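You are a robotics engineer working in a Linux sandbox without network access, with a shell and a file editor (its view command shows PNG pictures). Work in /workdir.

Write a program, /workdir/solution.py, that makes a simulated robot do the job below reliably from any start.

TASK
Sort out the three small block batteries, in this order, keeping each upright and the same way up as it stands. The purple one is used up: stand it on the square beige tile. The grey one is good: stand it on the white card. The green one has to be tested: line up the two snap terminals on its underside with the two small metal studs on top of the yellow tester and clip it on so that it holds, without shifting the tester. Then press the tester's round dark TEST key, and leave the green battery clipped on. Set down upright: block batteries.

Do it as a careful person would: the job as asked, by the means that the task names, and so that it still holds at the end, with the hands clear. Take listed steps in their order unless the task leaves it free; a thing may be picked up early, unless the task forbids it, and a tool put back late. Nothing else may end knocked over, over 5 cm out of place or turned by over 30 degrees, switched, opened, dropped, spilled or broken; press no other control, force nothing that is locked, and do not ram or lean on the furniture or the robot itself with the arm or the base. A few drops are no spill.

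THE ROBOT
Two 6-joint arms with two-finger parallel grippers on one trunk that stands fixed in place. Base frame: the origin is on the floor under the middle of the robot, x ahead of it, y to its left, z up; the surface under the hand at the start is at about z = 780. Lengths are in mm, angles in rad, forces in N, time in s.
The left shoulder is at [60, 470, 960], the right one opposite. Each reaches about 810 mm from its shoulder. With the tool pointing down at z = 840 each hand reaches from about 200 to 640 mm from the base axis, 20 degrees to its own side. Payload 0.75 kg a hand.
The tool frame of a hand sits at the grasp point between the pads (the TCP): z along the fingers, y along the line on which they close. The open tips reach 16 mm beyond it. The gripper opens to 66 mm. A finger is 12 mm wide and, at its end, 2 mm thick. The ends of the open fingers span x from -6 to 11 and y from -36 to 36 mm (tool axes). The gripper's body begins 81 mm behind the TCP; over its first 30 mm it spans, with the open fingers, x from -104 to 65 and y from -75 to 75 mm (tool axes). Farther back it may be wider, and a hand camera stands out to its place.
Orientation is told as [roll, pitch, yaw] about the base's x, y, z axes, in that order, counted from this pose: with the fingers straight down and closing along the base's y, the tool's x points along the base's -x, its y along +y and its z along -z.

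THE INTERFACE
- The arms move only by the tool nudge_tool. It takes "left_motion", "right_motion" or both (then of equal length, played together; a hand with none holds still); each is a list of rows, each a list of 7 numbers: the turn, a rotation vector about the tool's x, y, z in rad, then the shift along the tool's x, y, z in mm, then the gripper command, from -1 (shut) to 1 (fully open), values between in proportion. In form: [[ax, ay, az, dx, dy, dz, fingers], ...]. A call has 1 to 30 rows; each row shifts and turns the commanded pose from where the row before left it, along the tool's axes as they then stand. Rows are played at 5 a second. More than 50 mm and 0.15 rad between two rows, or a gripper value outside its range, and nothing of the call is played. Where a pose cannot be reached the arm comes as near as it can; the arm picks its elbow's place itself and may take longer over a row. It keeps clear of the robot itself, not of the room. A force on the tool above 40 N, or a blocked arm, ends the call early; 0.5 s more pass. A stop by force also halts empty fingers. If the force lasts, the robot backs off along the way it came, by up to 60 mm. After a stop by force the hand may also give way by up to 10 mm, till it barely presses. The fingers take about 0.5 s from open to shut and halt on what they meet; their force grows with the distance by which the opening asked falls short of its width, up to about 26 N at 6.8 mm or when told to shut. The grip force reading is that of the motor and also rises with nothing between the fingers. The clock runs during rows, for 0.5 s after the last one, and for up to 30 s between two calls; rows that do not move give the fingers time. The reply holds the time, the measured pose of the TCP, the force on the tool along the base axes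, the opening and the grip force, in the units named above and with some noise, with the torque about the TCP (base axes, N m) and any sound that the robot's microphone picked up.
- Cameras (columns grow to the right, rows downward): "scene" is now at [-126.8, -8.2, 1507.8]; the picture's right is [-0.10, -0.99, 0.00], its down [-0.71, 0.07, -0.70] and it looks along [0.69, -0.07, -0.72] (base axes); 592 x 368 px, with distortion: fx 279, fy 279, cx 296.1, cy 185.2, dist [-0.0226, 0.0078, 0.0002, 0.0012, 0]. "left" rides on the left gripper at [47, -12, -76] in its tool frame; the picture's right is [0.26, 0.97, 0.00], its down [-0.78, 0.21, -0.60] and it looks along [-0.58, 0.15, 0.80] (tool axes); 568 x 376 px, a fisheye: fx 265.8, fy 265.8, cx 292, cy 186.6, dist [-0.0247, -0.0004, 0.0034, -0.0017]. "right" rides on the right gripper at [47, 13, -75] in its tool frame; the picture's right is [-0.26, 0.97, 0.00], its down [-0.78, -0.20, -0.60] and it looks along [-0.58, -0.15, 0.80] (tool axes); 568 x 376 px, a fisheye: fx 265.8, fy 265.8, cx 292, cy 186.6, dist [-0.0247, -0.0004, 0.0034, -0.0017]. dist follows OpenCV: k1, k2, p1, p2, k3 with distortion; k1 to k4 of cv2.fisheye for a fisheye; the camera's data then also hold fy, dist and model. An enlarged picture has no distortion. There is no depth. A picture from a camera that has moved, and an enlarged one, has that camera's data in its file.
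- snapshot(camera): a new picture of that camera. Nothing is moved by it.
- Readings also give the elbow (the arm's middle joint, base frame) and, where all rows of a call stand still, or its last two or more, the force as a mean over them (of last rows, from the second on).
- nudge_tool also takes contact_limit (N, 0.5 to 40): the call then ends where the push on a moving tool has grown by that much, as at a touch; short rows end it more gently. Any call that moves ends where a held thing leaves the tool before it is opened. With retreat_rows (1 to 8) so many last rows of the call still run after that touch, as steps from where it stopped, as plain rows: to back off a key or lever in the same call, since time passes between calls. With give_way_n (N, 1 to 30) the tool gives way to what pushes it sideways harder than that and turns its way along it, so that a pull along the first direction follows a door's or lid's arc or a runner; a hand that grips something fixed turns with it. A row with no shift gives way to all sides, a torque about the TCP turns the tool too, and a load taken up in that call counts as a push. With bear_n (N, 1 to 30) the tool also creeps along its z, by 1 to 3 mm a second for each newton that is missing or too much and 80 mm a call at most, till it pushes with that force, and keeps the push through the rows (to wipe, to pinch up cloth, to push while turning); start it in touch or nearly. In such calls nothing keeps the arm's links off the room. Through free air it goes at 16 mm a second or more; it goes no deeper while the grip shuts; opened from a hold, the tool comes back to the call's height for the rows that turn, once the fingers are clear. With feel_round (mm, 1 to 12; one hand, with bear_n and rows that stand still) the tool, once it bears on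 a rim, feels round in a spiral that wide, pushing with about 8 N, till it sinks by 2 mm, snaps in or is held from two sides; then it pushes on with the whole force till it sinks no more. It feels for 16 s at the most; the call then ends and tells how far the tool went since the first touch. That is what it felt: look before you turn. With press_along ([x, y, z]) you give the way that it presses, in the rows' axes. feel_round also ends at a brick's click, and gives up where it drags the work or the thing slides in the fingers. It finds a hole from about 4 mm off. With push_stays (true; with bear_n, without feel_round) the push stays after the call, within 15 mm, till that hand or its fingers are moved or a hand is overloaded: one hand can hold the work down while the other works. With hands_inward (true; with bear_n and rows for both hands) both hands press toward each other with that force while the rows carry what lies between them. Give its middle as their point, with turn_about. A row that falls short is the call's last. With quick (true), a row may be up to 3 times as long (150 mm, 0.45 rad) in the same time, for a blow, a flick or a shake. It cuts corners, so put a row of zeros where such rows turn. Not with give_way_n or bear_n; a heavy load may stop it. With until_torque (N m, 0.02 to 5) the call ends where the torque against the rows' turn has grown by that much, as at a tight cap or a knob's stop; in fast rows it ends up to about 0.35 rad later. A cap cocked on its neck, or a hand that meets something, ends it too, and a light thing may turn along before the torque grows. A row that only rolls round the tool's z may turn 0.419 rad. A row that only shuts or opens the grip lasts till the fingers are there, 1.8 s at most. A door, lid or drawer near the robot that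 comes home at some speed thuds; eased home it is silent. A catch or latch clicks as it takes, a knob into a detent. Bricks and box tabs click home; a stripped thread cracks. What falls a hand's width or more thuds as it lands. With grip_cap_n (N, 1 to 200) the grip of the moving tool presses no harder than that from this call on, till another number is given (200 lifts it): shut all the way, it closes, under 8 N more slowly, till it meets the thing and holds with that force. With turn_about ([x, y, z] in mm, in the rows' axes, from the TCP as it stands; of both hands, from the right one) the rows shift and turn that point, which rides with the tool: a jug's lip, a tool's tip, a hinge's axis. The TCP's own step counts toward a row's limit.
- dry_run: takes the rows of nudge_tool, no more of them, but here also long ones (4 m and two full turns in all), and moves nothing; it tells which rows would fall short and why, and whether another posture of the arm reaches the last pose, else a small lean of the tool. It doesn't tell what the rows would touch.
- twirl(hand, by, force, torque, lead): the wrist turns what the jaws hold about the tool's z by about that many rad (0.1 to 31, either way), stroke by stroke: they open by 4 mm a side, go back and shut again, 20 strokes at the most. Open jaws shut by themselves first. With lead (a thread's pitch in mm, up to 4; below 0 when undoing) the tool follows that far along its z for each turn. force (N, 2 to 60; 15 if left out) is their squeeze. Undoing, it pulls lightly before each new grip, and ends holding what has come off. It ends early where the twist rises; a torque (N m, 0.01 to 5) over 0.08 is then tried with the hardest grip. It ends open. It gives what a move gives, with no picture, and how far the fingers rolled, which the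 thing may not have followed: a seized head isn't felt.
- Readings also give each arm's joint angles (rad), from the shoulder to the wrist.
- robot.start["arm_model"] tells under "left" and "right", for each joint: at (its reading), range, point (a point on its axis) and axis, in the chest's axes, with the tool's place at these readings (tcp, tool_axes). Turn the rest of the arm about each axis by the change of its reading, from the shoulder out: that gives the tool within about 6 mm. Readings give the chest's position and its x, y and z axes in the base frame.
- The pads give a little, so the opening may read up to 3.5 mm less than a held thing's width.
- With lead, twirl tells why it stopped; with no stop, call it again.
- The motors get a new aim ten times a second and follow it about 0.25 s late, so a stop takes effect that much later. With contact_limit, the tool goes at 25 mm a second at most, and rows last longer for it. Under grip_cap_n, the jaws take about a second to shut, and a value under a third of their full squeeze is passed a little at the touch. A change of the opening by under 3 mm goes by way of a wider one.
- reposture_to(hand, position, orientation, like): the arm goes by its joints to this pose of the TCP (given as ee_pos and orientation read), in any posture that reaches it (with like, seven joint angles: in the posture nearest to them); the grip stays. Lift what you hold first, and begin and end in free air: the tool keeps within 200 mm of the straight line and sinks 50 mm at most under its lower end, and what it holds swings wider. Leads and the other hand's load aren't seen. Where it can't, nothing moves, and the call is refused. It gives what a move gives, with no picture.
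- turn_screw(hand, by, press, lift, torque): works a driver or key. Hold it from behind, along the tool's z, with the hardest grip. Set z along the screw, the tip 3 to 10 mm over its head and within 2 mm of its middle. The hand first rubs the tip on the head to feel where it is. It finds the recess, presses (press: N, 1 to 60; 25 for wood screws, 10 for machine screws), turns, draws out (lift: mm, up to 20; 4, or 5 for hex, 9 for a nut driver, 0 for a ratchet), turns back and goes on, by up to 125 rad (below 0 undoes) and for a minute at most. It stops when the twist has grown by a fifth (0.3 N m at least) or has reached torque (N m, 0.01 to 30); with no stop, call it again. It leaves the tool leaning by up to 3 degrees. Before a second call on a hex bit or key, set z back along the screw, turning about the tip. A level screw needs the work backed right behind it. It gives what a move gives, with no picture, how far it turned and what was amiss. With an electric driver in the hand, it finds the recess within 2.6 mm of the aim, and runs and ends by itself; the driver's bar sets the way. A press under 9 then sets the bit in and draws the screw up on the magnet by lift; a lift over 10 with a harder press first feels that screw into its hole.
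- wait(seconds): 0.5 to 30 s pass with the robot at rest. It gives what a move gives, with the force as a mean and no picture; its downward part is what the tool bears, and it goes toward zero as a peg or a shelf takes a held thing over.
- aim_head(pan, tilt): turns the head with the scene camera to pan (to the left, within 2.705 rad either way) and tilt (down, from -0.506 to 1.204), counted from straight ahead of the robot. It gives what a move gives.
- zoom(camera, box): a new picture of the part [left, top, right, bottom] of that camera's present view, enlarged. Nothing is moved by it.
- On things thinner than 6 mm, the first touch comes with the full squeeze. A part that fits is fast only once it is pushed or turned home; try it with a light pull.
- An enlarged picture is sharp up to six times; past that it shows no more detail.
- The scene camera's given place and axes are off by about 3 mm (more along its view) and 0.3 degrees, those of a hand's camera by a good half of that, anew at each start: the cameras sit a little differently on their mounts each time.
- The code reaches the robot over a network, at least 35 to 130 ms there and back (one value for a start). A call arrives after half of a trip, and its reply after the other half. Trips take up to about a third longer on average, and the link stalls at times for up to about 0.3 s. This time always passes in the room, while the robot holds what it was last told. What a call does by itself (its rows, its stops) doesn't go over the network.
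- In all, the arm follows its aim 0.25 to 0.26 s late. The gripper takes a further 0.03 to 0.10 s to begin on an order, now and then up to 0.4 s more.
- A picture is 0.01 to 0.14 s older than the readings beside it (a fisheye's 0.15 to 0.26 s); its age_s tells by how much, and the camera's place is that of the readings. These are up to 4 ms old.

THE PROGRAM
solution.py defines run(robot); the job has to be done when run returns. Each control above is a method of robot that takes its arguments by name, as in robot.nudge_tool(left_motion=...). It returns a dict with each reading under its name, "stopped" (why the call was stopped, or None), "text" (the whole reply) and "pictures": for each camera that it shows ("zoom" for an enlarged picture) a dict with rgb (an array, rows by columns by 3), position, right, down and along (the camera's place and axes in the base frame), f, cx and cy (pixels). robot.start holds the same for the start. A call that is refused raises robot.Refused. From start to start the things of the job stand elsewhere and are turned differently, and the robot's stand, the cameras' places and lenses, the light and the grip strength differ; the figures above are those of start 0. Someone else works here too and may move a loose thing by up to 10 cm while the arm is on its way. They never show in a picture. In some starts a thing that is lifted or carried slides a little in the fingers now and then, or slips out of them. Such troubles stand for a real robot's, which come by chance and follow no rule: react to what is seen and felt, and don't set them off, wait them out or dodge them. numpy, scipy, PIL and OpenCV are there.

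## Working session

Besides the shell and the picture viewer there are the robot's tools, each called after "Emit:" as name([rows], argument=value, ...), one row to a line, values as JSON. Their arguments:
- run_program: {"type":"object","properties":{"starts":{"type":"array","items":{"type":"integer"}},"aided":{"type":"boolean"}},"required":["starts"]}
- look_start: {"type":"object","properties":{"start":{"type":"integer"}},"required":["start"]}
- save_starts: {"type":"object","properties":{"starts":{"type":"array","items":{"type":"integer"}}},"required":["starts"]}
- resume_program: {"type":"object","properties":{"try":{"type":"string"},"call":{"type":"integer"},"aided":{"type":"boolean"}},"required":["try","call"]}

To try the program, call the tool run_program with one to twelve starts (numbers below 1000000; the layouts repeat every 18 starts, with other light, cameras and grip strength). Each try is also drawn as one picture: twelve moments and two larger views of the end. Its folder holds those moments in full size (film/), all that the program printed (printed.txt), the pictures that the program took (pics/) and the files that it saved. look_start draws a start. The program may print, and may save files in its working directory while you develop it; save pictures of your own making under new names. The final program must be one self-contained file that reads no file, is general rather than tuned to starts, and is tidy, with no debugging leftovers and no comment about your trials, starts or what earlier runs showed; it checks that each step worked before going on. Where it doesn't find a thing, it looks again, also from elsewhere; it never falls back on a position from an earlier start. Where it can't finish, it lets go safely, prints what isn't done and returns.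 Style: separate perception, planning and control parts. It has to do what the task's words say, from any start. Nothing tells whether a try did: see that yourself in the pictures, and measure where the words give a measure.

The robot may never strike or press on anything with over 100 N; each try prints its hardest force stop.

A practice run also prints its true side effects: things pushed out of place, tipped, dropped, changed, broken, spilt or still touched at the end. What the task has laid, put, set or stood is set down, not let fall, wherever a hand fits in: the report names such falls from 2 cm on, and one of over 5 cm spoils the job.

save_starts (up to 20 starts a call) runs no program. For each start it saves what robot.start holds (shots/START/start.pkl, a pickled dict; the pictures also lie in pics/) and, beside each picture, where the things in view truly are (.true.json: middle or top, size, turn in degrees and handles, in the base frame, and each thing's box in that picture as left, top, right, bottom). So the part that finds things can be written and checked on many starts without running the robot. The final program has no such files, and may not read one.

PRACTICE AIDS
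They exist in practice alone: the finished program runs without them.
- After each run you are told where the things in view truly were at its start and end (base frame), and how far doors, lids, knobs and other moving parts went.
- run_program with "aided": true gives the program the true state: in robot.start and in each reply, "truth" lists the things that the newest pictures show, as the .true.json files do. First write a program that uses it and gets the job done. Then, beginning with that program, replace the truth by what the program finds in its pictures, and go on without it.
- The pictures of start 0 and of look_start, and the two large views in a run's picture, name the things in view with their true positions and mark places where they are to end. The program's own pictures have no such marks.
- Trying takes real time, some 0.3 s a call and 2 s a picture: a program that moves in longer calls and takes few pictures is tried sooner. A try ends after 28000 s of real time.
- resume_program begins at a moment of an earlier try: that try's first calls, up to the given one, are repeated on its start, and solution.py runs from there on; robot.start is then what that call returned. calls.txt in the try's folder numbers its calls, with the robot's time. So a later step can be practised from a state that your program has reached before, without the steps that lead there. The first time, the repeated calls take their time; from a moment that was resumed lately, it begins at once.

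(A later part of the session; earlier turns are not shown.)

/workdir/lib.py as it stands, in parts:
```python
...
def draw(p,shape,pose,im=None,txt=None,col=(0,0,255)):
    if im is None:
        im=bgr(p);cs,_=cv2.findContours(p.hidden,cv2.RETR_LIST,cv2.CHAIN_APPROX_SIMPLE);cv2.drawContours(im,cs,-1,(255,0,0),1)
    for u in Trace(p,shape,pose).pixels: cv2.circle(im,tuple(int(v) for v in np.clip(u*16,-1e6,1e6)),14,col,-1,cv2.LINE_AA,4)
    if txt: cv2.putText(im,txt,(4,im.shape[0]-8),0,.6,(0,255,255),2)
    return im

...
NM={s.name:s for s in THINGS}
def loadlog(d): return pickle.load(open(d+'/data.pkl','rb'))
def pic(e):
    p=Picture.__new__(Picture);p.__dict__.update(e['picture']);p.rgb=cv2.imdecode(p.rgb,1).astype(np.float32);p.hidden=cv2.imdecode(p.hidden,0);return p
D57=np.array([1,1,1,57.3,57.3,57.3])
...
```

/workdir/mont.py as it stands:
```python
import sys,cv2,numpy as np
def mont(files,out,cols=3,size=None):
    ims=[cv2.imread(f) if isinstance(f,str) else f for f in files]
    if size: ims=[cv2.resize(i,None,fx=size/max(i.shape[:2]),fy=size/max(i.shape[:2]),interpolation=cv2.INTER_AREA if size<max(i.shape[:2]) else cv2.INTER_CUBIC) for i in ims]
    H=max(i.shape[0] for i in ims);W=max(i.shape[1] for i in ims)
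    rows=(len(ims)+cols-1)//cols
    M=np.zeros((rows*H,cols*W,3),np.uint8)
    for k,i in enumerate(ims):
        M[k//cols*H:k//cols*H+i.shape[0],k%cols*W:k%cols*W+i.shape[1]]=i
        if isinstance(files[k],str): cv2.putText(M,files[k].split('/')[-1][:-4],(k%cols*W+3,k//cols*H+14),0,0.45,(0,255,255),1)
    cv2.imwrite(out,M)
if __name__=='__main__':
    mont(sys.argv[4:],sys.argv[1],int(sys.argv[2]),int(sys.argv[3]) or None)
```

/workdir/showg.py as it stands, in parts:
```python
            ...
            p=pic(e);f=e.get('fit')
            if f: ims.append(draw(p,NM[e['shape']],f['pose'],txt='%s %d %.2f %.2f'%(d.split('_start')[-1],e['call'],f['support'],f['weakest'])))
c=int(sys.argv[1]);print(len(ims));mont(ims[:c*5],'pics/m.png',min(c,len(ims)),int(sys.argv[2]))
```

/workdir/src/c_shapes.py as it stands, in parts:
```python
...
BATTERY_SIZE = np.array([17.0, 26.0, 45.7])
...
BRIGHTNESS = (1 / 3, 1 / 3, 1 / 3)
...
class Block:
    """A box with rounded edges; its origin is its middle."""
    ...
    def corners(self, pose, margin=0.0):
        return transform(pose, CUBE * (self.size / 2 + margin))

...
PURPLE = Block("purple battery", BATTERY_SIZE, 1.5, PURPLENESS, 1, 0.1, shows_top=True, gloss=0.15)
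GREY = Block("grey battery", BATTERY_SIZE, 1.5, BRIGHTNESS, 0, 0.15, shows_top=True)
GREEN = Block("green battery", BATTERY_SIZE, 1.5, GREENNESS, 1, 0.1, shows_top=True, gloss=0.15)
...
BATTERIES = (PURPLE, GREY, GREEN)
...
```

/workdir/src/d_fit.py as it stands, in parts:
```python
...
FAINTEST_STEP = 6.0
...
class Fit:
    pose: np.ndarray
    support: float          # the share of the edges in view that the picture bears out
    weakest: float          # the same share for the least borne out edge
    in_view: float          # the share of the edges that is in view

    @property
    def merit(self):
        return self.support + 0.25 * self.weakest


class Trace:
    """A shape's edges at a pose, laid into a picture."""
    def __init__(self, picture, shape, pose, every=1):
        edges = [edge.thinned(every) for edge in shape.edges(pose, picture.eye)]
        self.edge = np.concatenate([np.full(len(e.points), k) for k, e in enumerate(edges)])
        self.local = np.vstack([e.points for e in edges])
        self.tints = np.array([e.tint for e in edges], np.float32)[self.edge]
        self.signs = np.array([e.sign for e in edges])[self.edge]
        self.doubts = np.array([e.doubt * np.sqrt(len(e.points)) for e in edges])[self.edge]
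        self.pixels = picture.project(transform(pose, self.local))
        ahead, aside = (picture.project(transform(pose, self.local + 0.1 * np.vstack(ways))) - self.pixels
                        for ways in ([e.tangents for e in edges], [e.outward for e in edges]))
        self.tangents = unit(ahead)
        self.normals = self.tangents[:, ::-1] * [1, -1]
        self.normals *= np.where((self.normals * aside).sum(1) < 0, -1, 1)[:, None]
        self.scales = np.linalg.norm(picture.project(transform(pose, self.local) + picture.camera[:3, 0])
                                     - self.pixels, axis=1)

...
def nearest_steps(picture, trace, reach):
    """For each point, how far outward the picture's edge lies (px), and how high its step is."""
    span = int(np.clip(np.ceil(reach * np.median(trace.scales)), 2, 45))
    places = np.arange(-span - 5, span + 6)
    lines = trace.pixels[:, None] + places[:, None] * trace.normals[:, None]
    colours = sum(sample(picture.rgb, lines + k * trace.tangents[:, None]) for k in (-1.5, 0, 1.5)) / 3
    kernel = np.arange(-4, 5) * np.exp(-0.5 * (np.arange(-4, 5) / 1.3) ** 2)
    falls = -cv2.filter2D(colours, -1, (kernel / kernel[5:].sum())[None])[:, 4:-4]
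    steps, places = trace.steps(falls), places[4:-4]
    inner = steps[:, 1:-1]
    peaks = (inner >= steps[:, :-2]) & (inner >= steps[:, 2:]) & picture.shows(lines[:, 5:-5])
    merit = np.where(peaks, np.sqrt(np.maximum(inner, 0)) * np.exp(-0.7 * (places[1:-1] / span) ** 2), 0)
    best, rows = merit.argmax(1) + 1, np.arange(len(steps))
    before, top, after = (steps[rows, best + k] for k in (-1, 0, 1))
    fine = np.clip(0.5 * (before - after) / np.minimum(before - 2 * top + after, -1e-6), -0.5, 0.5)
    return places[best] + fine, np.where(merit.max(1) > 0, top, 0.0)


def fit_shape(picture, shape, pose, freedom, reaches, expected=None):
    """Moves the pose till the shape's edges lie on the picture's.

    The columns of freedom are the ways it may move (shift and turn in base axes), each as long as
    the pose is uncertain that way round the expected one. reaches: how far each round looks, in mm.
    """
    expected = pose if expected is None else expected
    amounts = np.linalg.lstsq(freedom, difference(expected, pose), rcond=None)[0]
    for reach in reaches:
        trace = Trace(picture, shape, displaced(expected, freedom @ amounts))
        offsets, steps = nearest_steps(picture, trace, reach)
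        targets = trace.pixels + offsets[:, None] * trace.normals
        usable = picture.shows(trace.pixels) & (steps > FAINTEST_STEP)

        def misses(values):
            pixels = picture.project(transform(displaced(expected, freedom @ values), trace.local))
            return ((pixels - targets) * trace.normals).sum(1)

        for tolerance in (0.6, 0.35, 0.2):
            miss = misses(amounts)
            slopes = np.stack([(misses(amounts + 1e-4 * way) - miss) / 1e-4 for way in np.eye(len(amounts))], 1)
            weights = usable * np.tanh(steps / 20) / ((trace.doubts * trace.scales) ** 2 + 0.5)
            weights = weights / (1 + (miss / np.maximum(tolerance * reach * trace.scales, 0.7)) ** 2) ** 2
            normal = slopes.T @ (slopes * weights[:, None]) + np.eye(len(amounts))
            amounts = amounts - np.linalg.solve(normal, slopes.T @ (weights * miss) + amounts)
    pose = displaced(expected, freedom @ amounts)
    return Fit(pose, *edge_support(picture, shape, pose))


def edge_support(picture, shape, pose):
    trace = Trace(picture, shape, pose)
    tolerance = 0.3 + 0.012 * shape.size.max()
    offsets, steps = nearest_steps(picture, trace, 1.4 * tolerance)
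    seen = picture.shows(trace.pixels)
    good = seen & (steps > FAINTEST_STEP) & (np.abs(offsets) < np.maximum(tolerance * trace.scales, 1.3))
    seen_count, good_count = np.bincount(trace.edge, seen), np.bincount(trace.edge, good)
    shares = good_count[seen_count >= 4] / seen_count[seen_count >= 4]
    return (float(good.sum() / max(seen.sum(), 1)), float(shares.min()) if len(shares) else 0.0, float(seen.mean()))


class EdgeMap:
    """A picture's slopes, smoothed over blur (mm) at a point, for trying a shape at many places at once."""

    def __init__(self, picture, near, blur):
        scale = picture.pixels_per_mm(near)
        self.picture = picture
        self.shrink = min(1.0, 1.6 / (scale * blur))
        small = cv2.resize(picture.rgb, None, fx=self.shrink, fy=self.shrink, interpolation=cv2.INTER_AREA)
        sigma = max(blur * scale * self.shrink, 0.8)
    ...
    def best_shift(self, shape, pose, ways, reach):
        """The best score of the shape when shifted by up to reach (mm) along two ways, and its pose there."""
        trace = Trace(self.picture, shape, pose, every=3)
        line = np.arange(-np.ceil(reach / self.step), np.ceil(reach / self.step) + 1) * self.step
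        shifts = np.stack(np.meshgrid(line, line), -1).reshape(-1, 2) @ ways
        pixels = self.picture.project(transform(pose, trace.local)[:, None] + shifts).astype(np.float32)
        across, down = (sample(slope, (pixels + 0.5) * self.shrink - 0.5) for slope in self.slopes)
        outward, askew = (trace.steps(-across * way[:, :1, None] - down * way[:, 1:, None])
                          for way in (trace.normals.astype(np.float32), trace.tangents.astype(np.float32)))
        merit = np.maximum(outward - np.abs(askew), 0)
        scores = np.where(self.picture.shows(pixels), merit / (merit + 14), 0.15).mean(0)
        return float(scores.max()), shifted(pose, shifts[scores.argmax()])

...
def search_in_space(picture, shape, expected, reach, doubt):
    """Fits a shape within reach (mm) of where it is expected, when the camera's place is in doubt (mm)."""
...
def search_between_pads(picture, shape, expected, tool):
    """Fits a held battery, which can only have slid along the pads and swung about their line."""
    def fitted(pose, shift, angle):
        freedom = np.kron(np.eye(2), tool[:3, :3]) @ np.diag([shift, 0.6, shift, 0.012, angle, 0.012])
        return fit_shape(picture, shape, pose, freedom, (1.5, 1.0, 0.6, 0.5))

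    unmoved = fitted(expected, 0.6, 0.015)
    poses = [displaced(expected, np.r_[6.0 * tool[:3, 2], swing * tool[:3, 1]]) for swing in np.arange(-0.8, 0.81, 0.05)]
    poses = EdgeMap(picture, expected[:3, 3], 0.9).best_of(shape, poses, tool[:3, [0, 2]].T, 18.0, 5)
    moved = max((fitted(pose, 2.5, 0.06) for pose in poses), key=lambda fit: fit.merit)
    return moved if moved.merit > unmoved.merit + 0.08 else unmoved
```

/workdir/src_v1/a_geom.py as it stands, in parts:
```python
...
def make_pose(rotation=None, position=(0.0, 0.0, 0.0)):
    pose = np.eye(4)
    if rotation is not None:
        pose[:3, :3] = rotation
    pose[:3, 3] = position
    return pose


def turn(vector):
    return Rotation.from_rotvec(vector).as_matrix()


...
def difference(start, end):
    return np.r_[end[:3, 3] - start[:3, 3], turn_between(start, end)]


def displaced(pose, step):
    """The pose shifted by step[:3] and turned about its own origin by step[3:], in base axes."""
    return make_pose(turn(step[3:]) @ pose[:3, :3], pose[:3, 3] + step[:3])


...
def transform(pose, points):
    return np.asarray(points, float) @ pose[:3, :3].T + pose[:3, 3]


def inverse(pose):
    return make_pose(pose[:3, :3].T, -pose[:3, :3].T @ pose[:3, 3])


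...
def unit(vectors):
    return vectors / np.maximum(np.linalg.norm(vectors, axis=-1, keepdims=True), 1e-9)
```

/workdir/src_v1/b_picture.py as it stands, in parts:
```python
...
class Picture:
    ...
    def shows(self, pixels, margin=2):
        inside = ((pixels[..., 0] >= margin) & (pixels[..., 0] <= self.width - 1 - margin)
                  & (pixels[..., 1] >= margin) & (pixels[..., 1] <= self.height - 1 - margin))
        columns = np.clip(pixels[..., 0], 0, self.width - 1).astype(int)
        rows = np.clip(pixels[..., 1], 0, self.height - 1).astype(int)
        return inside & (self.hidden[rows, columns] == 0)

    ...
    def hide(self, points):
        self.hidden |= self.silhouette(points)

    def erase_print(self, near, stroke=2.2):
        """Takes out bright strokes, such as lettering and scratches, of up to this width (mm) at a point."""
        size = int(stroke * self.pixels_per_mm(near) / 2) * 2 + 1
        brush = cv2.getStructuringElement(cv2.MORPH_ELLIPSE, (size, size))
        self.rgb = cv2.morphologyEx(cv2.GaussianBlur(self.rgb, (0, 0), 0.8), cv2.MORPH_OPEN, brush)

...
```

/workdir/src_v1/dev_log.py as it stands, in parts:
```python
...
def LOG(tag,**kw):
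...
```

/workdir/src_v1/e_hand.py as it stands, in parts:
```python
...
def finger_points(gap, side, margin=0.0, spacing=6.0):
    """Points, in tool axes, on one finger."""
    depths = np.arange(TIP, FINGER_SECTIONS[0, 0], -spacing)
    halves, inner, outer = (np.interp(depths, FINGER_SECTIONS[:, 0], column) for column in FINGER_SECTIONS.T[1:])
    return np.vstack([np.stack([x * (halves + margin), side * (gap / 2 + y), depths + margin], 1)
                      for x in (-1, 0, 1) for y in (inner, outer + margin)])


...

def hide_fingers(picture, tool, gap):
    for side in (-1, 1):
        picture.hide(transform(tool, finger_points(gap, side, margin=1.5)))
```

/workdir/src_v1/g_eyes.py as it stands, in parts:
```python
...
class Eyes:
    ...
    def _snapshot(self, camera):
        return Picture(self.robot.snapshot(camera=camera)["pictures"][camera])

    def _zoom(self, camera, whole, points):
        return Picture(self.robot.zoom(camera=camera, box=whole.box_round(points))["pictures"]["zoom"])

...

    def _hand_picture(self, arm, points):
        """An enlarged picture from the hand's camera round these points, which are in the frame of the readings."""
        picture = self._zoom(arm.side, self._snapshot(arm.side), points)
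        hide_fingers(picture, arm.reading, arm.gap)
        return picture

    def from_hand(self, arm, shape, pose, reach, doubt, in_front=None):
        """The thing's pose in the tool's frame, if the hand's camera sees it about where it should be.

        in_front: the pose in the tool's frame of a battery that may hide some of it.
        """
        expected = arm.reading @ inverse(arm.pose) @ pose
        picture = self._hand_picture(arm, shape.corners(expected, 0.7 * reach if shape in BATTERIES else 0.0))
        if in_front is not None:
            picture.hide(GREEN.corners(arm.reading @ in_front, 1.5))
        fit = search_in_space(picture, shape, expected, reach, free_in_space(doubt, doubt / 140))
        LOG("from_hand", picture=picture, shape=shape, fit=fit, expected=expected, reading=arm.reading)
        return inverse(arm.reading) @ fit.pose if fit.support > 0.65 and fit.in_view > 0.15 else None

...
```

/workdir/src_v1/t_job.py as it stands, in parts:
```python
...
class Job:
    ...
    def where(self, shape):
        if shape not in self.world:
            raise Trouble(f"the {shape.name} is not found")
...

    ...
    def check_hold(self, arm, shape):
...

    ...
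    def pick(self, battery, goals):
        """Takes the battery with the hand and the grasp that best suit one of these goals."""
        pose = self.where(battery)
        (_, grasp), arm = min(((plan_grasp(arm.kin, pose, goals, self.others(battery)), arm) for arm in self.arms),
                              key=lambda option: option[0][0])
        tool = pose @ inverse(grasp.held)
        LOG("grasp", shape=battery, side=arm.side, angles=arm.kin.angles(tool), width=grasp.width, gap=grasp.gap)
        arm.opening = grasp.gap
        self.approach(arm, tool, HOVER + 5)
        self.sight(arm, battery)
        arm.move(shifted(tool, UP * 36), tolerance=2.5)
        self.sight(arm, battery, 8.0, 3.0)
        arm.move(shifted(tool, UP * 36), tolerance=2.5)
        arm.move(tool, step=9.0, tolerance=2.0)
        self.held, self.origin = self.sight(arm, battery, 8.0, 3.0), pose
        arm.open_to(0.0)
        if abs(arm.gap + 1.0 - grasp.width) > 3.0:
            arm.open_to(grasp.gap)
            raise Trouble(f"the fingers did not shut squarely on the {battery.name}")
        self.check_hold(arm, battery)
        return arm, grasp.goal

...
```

View /workdir/pics/m.png

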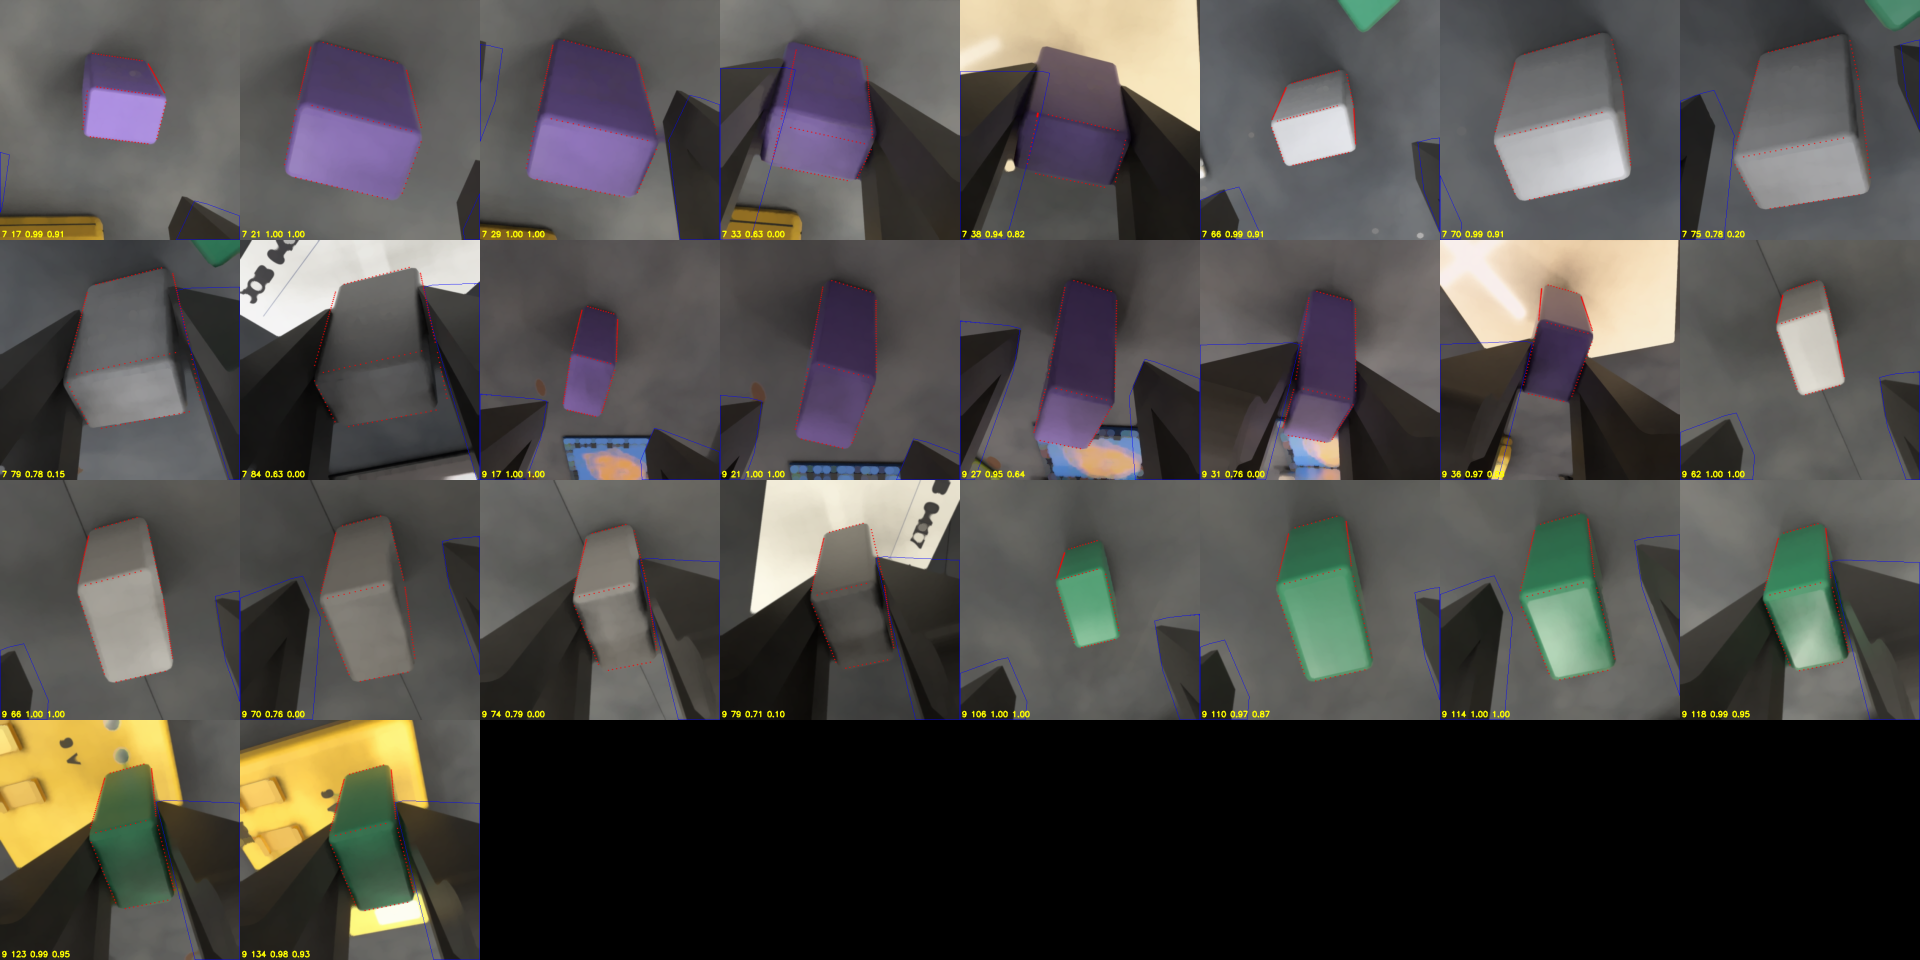

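```bash
cd /workdir && python3 - <<'E'
s=open('src/d_fit.py').read()
s=s.replace('''    in_view: float          # the share of the edges that is in view

    @property
    def merit(self):
        return self.support + 0.25 * self.weakest
''','''    in_view: float          # the share of the edges that is in view
    merit: float            # the length of edge that the picture shows, less what it lacks, in px
''')
s=s.replace('''        self.tangents = unit(ahead)
''','''        spacings = np.array([np.linalg.norm(e.points[1] - e.points[0]) for e in edges])[self.edge]
        self.lengths = spacings * np.linalg.norm(ahead, axis=1) / 0.1
        self.tangents = unit(ahead)
''')
a=s.index('def edge_support');b=s.index('class EdgeMap')
s=s[:a]+'''def judge(picture, shape, pose):
    trace = Trace(picture, shape, pose)
    tolerance = 0.3 + 0.012 * shape.size.max()
    offsets, steps = nearest_steps(picture, trace, 1.4 * tolerance)
    seen = picture.shows(trace.pixels)
    steps = steps * (np.abs(offsets) < np.maximum(tolerance * trace.scales, 1.3))
    good = seen & (steps > FAINTEST_STEP)
    seen_count, good_count = np.bincount(trace.edge, seen), np.bincount(trace.edge, good)
    shares = good_count[seen_count >= 4] / seen_count[seen_count >= 4]
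    return Fit(pose, good.sum() / max(seen.sum(), 1), shares.min() if len(shares) else 0.0, seen.mean(),
               (seen * trace.lengths) @ evidence(steps))


def evidence(steps):
    """How much steps of this height speak for an edge, or against it."""
    return steps / (steps + 1.5 * FAINTEST_STEP) - 0.3


'''+s[b:]
s=s.replace('''    pose = displaced(expected, freedom @ amounts)
    return Fit(pose, *edge_support(picture, shape, pose))''','''    return judge(picture, shape, displaced(expected, freedom @ amounts))''')
s=s.replace('''        merit = np.maximum(outward - np.abs(askew), 0)
        scores = np.where(self.picture.shows(pixels), merit / (merit + 14), 0.15).mean(0)
''','''        scores = trace.lengths @ (self.picture.shows(pixels) * evidence(np.maximum(outward - np.abs(askew), 0)))
''')
s=s.replace("return moved if moved.merit > unmoved.merit + 0.08 else unmoved","return moved if moved.merit > 1.2 * unmoved.merit else unmoved")
s=s.replace('''    kernel = np.arange(-4, 5) * np.exp(-0.5 * (np.arange(-4, 5) / 1.3) ** 2)
''','''    kernel = np.arange(-4, 5) * np.exp(-0.5 * (np.arange(-4, 5) / max(1.3, 0.25 * np.median(trace.scales))) ** 2)
''')
open('src/d_fit.py','w').write(s)
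E
cat > t3.py <<'E'
# chain test: from_hand x3 then in_hand, offline, with perturbed priors
from lib import *
import time
rng=np.random.default_rng(0)
def entries(d):
    gap=None
    for e in loadlog(d)['log']:
        if e['tag']=='send': gap=e['gap']
        if e['tag'] in('from_hand','in_hand') and 'battery' in e['shape']: e['gap']=gap;yield e
def squared(held):
    R=held[:3,:3];k=np.abs(R[1]).argmax();a=R[:,k]*np.sign(R[1,k]);v=np.cross(a,[0,1,0])
    return make_pose(turn(v)@R,held[:3,3]*[1,0,1])
if __name__=='__main__':
  ims=[];N=0;bad=0;OUT=[]
  for d in sys.argv[1:]:
    last=None;prev=None
    for e in entries(d):
        sh=replace(NM[e['shape']],rim_sign=0);p=pic(e);R=e['reading'];p.erase_print(e['expected'][:3,3]);t=time.time();note=''
        if e['shape']!=prev or (e['tag']=='from_hand' and lt=='in_hand'): n=0;first=True
        prev=e['shape'];n+=1;lt=e['tag']
        if e['tag']=='from_hand':
            ex=e['expected'] if n==1 else last
            f=search_in_space(p,sh,ex,*((22.,12.) if n==1 else (8.,3.)));last=f.pose;held=squared(inverse(R)@f.pose);dd=difference(ex,f.pose)
            if n==1:
                dd*=0
                g=search_in_space(p,sh,displaced(f.pose,np.r_[rng.uniform(-10,10,3),rng.uniform(-.07,.07,3)]),22.,12.);er=difference(f.pose,g.pose)*D57;N+=1
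                if np.abs(er).max()>3.5: note='PERT '+str(np.round(er,1));bad+=1;ims.append(draw(p,sh,g.pose,txt='pert %.0f %.0f'%(g.merit,f.merit)))
        else:
            p.hidden[:]=0;side=np.sign(transform(inverse(R),p.eye)[1]);p.hide(transform(R,finger_points(e['gap'],side,margin=.5)))
            if first: f=search_in_space(p,sh,R@held,5.,2.);first=False
            else:
                f=search_between_pads(p,sh,R@held,R)
                for k in range(2):
                    g=search_between_pads(p,sh,R@displaced(inverse(R)@f.pose,np.r_[rng.uniform(-8,8),0,rng.uniform(-14,0),0,rng.uniform(-.5,.5),0]),R);er=difference(inverse(R)@f.pose,inverse(R)@g.pose)*D57;N+=1
                    if np.abs(er).max()>5: note+='PERT '+str(np.round(er,1));bad+=1;ims.append(draw(p,sh,g.pose,txt='pert %.0f %.0f'%(g.merit,f.merit)))
            dd=difference(held,inverse(R)@f.pose);held=inverse(R)@f.pose
        OUT.append((d,e['call'],f.pose))
        if note or np.abs(dd*D57).max()>3.9 or f.support<.75:
            print(d[-10:],e['call'],e['shape'][:5],e['tag'],'%.2f %.2f %.0f'%(f.support,f.weakest,f.merit),np.round(dd*D57,1),note)
            ims.append(draw(p,sh,f.pose,txt='%s %d %.2f %.2f'%(d.split('start')[1],e['call'],f.support,f.weakest)))
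  print(bad,'of',N,len(ims));pickle.dump(OUT,open('pics/t3.pkl','wb'))
  if ims: mont(ims[:24],'pics/m.png',6,320)
E
time python3 t3.py runs/011* runs/012*
```

```text
011_start1 78 grey  in_hand 0.71 0.05 302 [-0.2  0.  -0.  -0.1 -0.1 -0. ] 
011_start2 86 grey  in_hand 0.74 0.00 200 [-0.2  0.1  0.   0.  -0.2  0. ] 
011_start2 176 green in_hand 1.00 1.00 421 [ 0.2 -0.  -1.5  0.4  4.3 -0.3] 
011_start3 69 grey  from_hand 0.74 0.05 292 [-0.6 -1.3 -0.  -0.3  0.1 -0.1] 
011_start4 78 grey  in_hand 0.71 0.00 193 [-0.3  0.  -0.2  0.   0.1 -0. ] PERT [ 5.4 -0.4 -7.1  0.1 -9.4  0. ]
12_start10 71 grey  from_hand 0.69 0.00 187 [-0.5 -1.6  0.3 -0.1  0.1 -0.1] 
12_start10 75 grey  in_hand 0.72 0.00 160 [-0.7  0.9  0.9  0.5  0.   0. ] 
012_start2 73 grey  from_hand 0.75 0.23 239 [ 0.5 -2.4  0.5 -0.2 -0.1  0. ] 
012_start7 84 grey  in_hand 0.60 0.20 253 [-0.6  0.3 -0.1  0.1 -0.3 -0. ] PERT [ -2.7   0.1 -12.1  -0.1  31.2   0. ]
012_start9 36 purpl in_hand 0.92 0.27 188 [  3.3  -0.1  14.7  -0.3 -19.    0.1] 
012_start9 79 grey  in_hand 0.72 0.30 201 [-0.1  0.1 -0.  -0.   0.   0. ] 
2 of 159 13
real	1m34.550s
user	1m34.370s
sys	0m0.292s
```

View /workdir/pics/m.png

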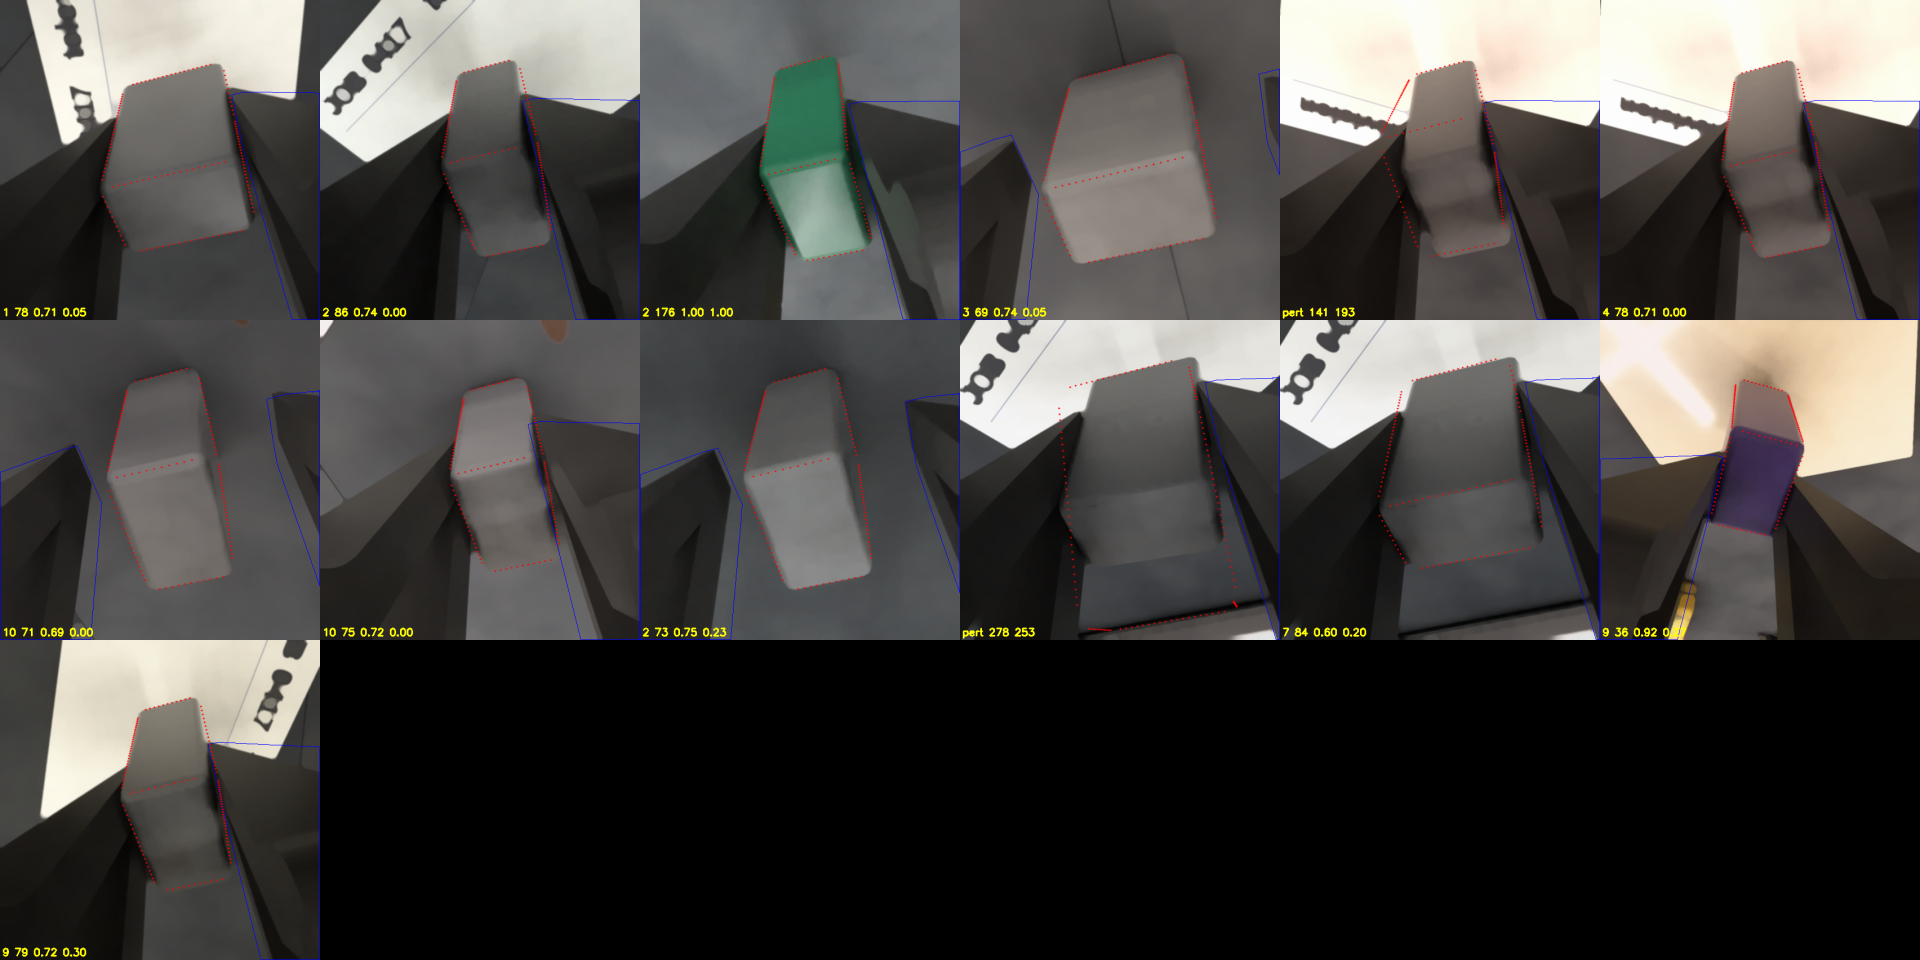

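```bash
cd /workdir && python3 - <<'E'
s=open('src/d_fit.py').read()
s=s.replace("np.r_[6.0 * tool[:3, 2], swing","np.r_[11.0 * tool[:3, 2], swing").replace("tool[:3, [0, 2]].T, 18.0, 5)","tool[:3, [0, 2]].T, 15.0, 5)")
s=s.replace("1.2 * unmoved.merit","1.25 * unmoved.merit")
open('src/d_fit.py','w').write(s)
s=open('t3.py').read()
s=s.replace("sh=replace(NM[e['shape']],rim_sign=0)","sh=replace(NM[e['shape']],rim_sign=0,gloss=float(os.environ.get('GL',.15)))").replace("        if e['tag'] in('from_hand','in_hand') and 'battery' in e['shape']","        if e['tag'] in('from_hand','in_hand') and os.environ.get('SH','battery') in e['shape']")
s=s.replace("OUT.append((d,e['call'],f.pose))","OUT.append((d,e['call'],f.pose,f.merit,f.support))").replace("print(bad,'of',N,len(ims))","print(bad,'of',N,len(ims),np.mean([o[3:] for o in OUT],0))")
open('t3.py','w').write(s)
E
for g in 0 0.15 0.25; do GL=$g SH=grey python3 t3.py runs/011* runs/012* | grep -E "PERT|of"; done
```

```text
012_start7 84 grey  in_hand 0.60 0.20 253 [-0.6  0.3 -0.1  0.1 -0.3 -0. ] PERT [ -3.4   0.1 -10.9   0.   34.7  -0. ]
1 of 36 10 [371.79   0.88]
0 of 36 1 [391.61   0.92]
0 of 36 3 [376.1   0.9]
```

```bash
cd /workdir && cat t1.py; ls shots | head -30; ls runs/005_start1/pics | head -30; python3 - <<'E'
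from lib import *
D=loadlog('runs/012_start7')
for t in D['truth']: print({k:v for k,v in t.items() if k not in('box',)})
E
```

```text
from lib import *
P=fpic('runs/009_start3/pics/008_zoom.png')
c=sorted(candidates(P,CARD,lambda p,y:[CARD.standing(p,y)]),key=lambda t:-t[0])
for m,f in c: print(m,f.pose[:3,3],np.degrees(yaw_of(f.pose)))
Q=fpic('runs/009_start3/pics/013_zoom.png');pose=c[0][1].pose;shape=CARD
em=EdgeMap(Q,Q.pixels_per_mm(pose[:3,3]),.02*105)
spins = np.arange(-0.5 * shape.period, 0.5 * shape.period - 0.01, np.radians(7.5))
f=search_on_table(Q,em,shape,[displaced(pose, np.r_[0, 0, 0, UP * spin]) for spin in spins],15)
print(f.support,f.in_view,f.pose[:3,3],np.degrees(yaw_of(f.pose)),colour_share(Q,balanced(Q),shape,f.pose))
L=[e for d,cs in(('runs/009_start1',(125,133,193)),('runs/009_start2',(126,134,139))) for e in loadlog(d)['log'] if 'picture' in e and e['call'] in cs]
mont([bgr(pic(e)) for e in L],'pics/m.png',3,520)
0
1
10
11
12
13
14
15
16
17
2
3
4
5
6
7
8
9
000_left.json
000_left.png
000_right.json
000_right.png
000_scene.json
000_scene.png
007_scene.json
007_scene.png
008_zoom.json
008_zoom.png
009_zoom.json
009_zoom.png
010_zoom.json
010_zoom.png
011_zoom.json
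011_zoom.png
{'name': 'purple block battery', 'centre': [397.0, 72.0, 803.0], 'size': [17.0, 26.0, 46.0], 'yaw': 141.0, 'tilt': 0, 'foot_top_z': [780.0, 826.0]}
{'name': 'ceramic tile', 'centre': [468.0, 245.0, 784.0], 'size': [100.0, 100.0, 8.0], 'yaw': 170.0, 'tilt': 0, 'foot_top_z': [780.0, 788.0]}
{'name': 'grey block battery', 'centre': [549.0, -184.0, 803.0], 'size': [17.0, 26.0, 46.0], 'yaw': -116.0, 'tilt': 0, 'foot_top_z': [780.0, 826.0]}
{'name': 'job card', 'centre': [468.0, -457.0, 780.0], 'size': [105.0, 74.0, 1.0], 'yaw': 123.0, 'tilt': 0, 'foot_top_z': [780.0, 781.0]}
{'name': 'fuse and battery tester', 'centre': [462.0, -37.0, 795.0], 'size': [90.0, 110.0, 30.0], 'yaw': -32.0, 'tilt': 0, 'foot_top_z': [780.0, 810.0]}
{'name': 'test key', 'centre': [492.0, -30.0, 806.0], 'handles': [[492.0, -30.0, 808.0]], 'moves': 'slides', 'axis': [0.0, 0.0, -1.0], 'now': -0.0, 'shut_open': [0.0, 2.0]}
{'name': 'green block battery', 'centre': [510.0, -210.0, 803.0], 'size': [17.0, 26.0, 46.0], 'yaw': 180.0, 'tilt': 0, 'foot_top_z': [780.0, 826.0]}
{'name': 'sleeved earth link', 'centre': [651.0, 13.0, 783.0], 'size': [86.0, 7.0, 8.0], 'yaw': -161.0, 'tilt': 30, 'foot_top_z': [778.0, 789.0]}
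{'name': 'spare heat sink', 'centre': [630.0, 210.0, 791.0], 'size': [60.0, 60.0, 23.0], 'yaw': -90.0, 'tilt': 0, 'foot_top_z': [780.0, 803.0]}
{'name': 'tuner board', 'centre': [670.0, 96.0, 786.0], 'size': [100.0, 78.0, 13.0], 'yaw': 180.0, 'tilt': 0, 'foot_top_z': [780.0, 793.0]}
{'name': 'thermal paste tin', 'centre': [615.0, 295.0, 789.0], 'size': [55.0, 55.0, 18.0], 'yaw': 180.0, 'tilt': 0, 'foot_top_z': [780.0, 797.0]}
{'name': 'relay board', 'centre': [680.0, -290.0, 788.0], 'size': [70.0, 50.0, 17.0], 'yaw': 166.0, 'tilt': 0, 'foot_top_z': [780.0, 797.0]}
{'name': 'solder reel', 'centre': [744.0, -10.0, 813.0], 'size': [102.0, 60.0, 67.0], 'yaw': 180.0, 'tilt': 0, 'foot_top_z': [780.0, 847.0]}
```

View /workdir/runs/012_start7/film.png

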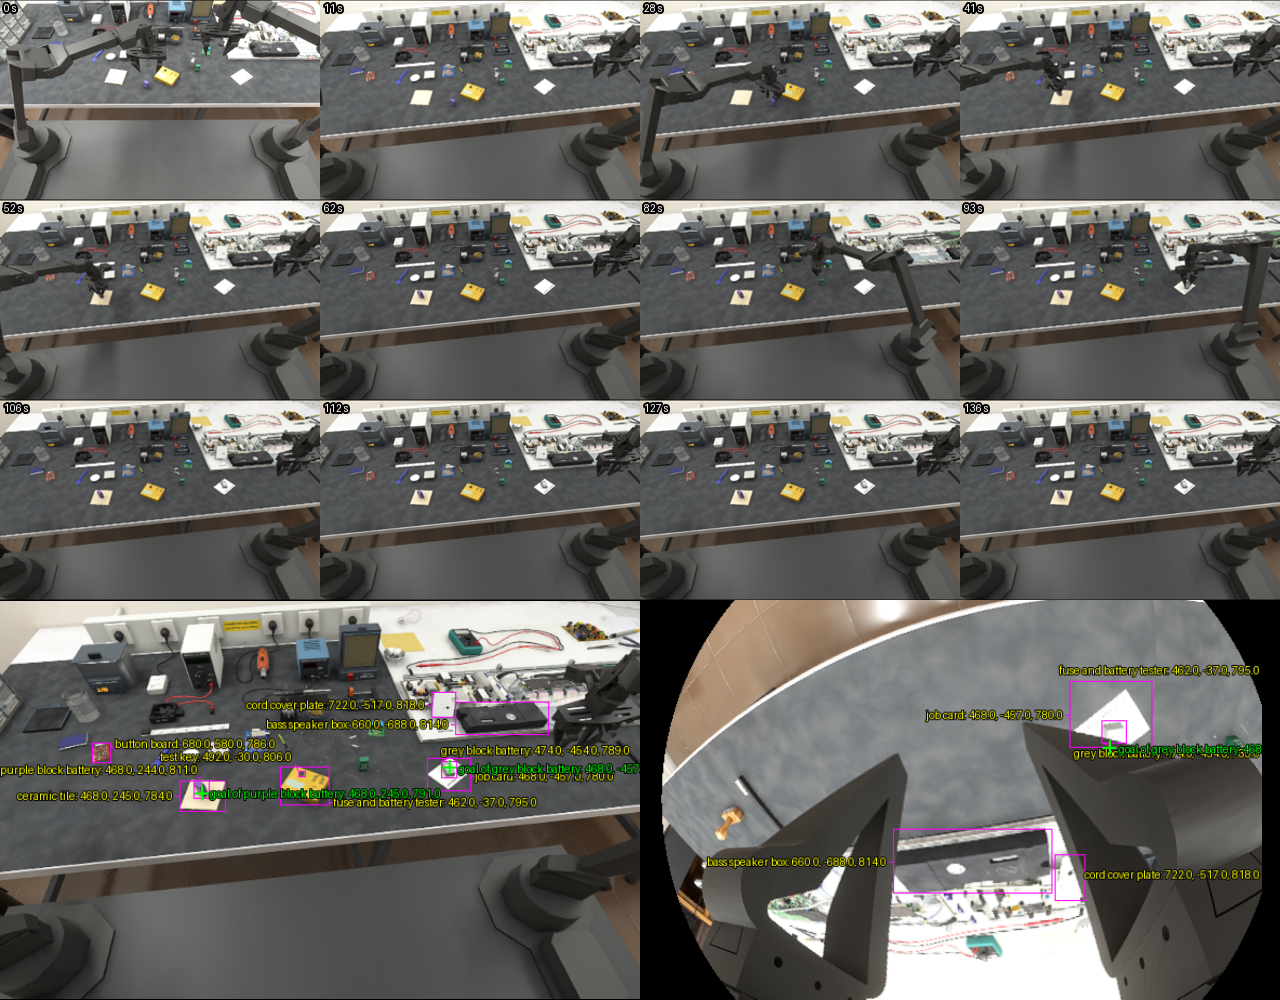

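```bash
cd /workdir && python3 - <<'E'
s=open('src/c_shapes.py').read()
s=s.replace('GREY = Block("grey battery", BATTERY_SIZE, 1.5, BRIGHTNESS, 0, 0.15, shows_top=True)','GREY = Block("grey battery", BATTERY_SIZE, 1.5, BRIGHTNESS, 0, 0.15, shows_top=True, gloss=0.15)')
open('src/c_shapes.py','w').write(s)
s=open('src/e_hand.py').read()
a=s.index('def hide_fingers')
s=s[:a]+'''def squared(held):
    """The pose in the tool's frame that a battery takes when the fingers shut on it."""
    across = held[:3, np.abs(held[1, :3]).argmax()]
    return make_pose(turn(np.cross(across * np.sign(across[1]), [0, 1, 0])) @ held[:3, :3], held[:3, 3] * [1, 0, 1])
'''
open('src/e_hand.py','w').write(s)
s=open('src/g_eyes.py').read()
a=s.index('    def _hand_picture')
s=s[:a]+'''    def _hand_picture(self, arm, shape, expected, margin):
        """An enlarged picture from the hand's camera round a pose in the frame of the readings."""
        picture = self._zoom(arm.side, self._snapshot(arm.side), shape.corners(expected, margin))
        near_side = np.sign(transform(inverse(arm.reading), picture.eye)[1])
        if shape in BATTERIES and arm.holds:
            picture.hide(transform(arm.reading, finger_points(arm.gap, near_side, margin=0.5)))
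        else:
            for side in (-1, 1):
                picture.hide(transform(arm.reading, finger_points(arm.gap, side, margin=1.5)))
        LOG("raw", picture=picture, shape=shape)
        if shape in BATTERIES:
            picture.erase_print(expected[:3, 3])
        return picture

    def from_hand(self, arm, shape, pose, reach, doubt, in_front=None):
        """The thing's pose in the tool's frame, if the hand's camera sees it about where it should be.

        in_front: the pose in the tool's frame of a battery that may hide some of it.
        """
        expected = arm.reading @ inverse(arm.pose) @ pose
        picture = self._hand_picture(arm, shape, expected, max(0.7 * reach, 6.0) if shape in BATTERIES else 0.0)
        if in_front is not None:
            picture.hide(GREEN.corners(arm.reading @ in_front, 1.5))
        fit = search_in_space(picture, replace(shape, rim_sign=0), expected, reach, doubt)
        LOG("from_hand", picture=picture, shape=shape, fit=fit, expected=expected, reading=arm.reading)
        return inverse(arm.reading) @ fit.pose if fit.support > 0.62 and fit.in_view > 0.15 else None

    def in_hand(self, arm, shape, held):
        """The pose of a held battery in the tool's frame, if it can be made out."""
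        expected = arm.reading @ held
        picture = self._hand_picture(arm, shape, expected, 10.0)
        fit = search_between_pads(picture, replace(shape, rim_sign=0), expected, arm.reading)
        LOG("in_hand", picture=picture, shape=shape, fit=fit, expected=expected, reading=arm.reading)
        return inverse(arm.reading) @ fit.pose if fit.support > 0.5 else None
'''
s=s.replace('        LOG("raw", picture=picture, shape=shape)\n','')
open('src/g_eyes.py','w').write(s)
s=open('src/t_job.py').read()
s=s.replace('''        self.check_hold(arm, battery)
        return arm, grasp.goal''','''        self.held = squared(self.held)
        seen = self.eyes.from_hand(arm, battery, arm.pose @ self.held, 5.0, 2.0)
        self.held = self.held if seen is None else seen
        return arm, grasp.goal''')
open('src/t_job.py','w').write(s)
E
./build.sh log
```

```text
(no output)
```

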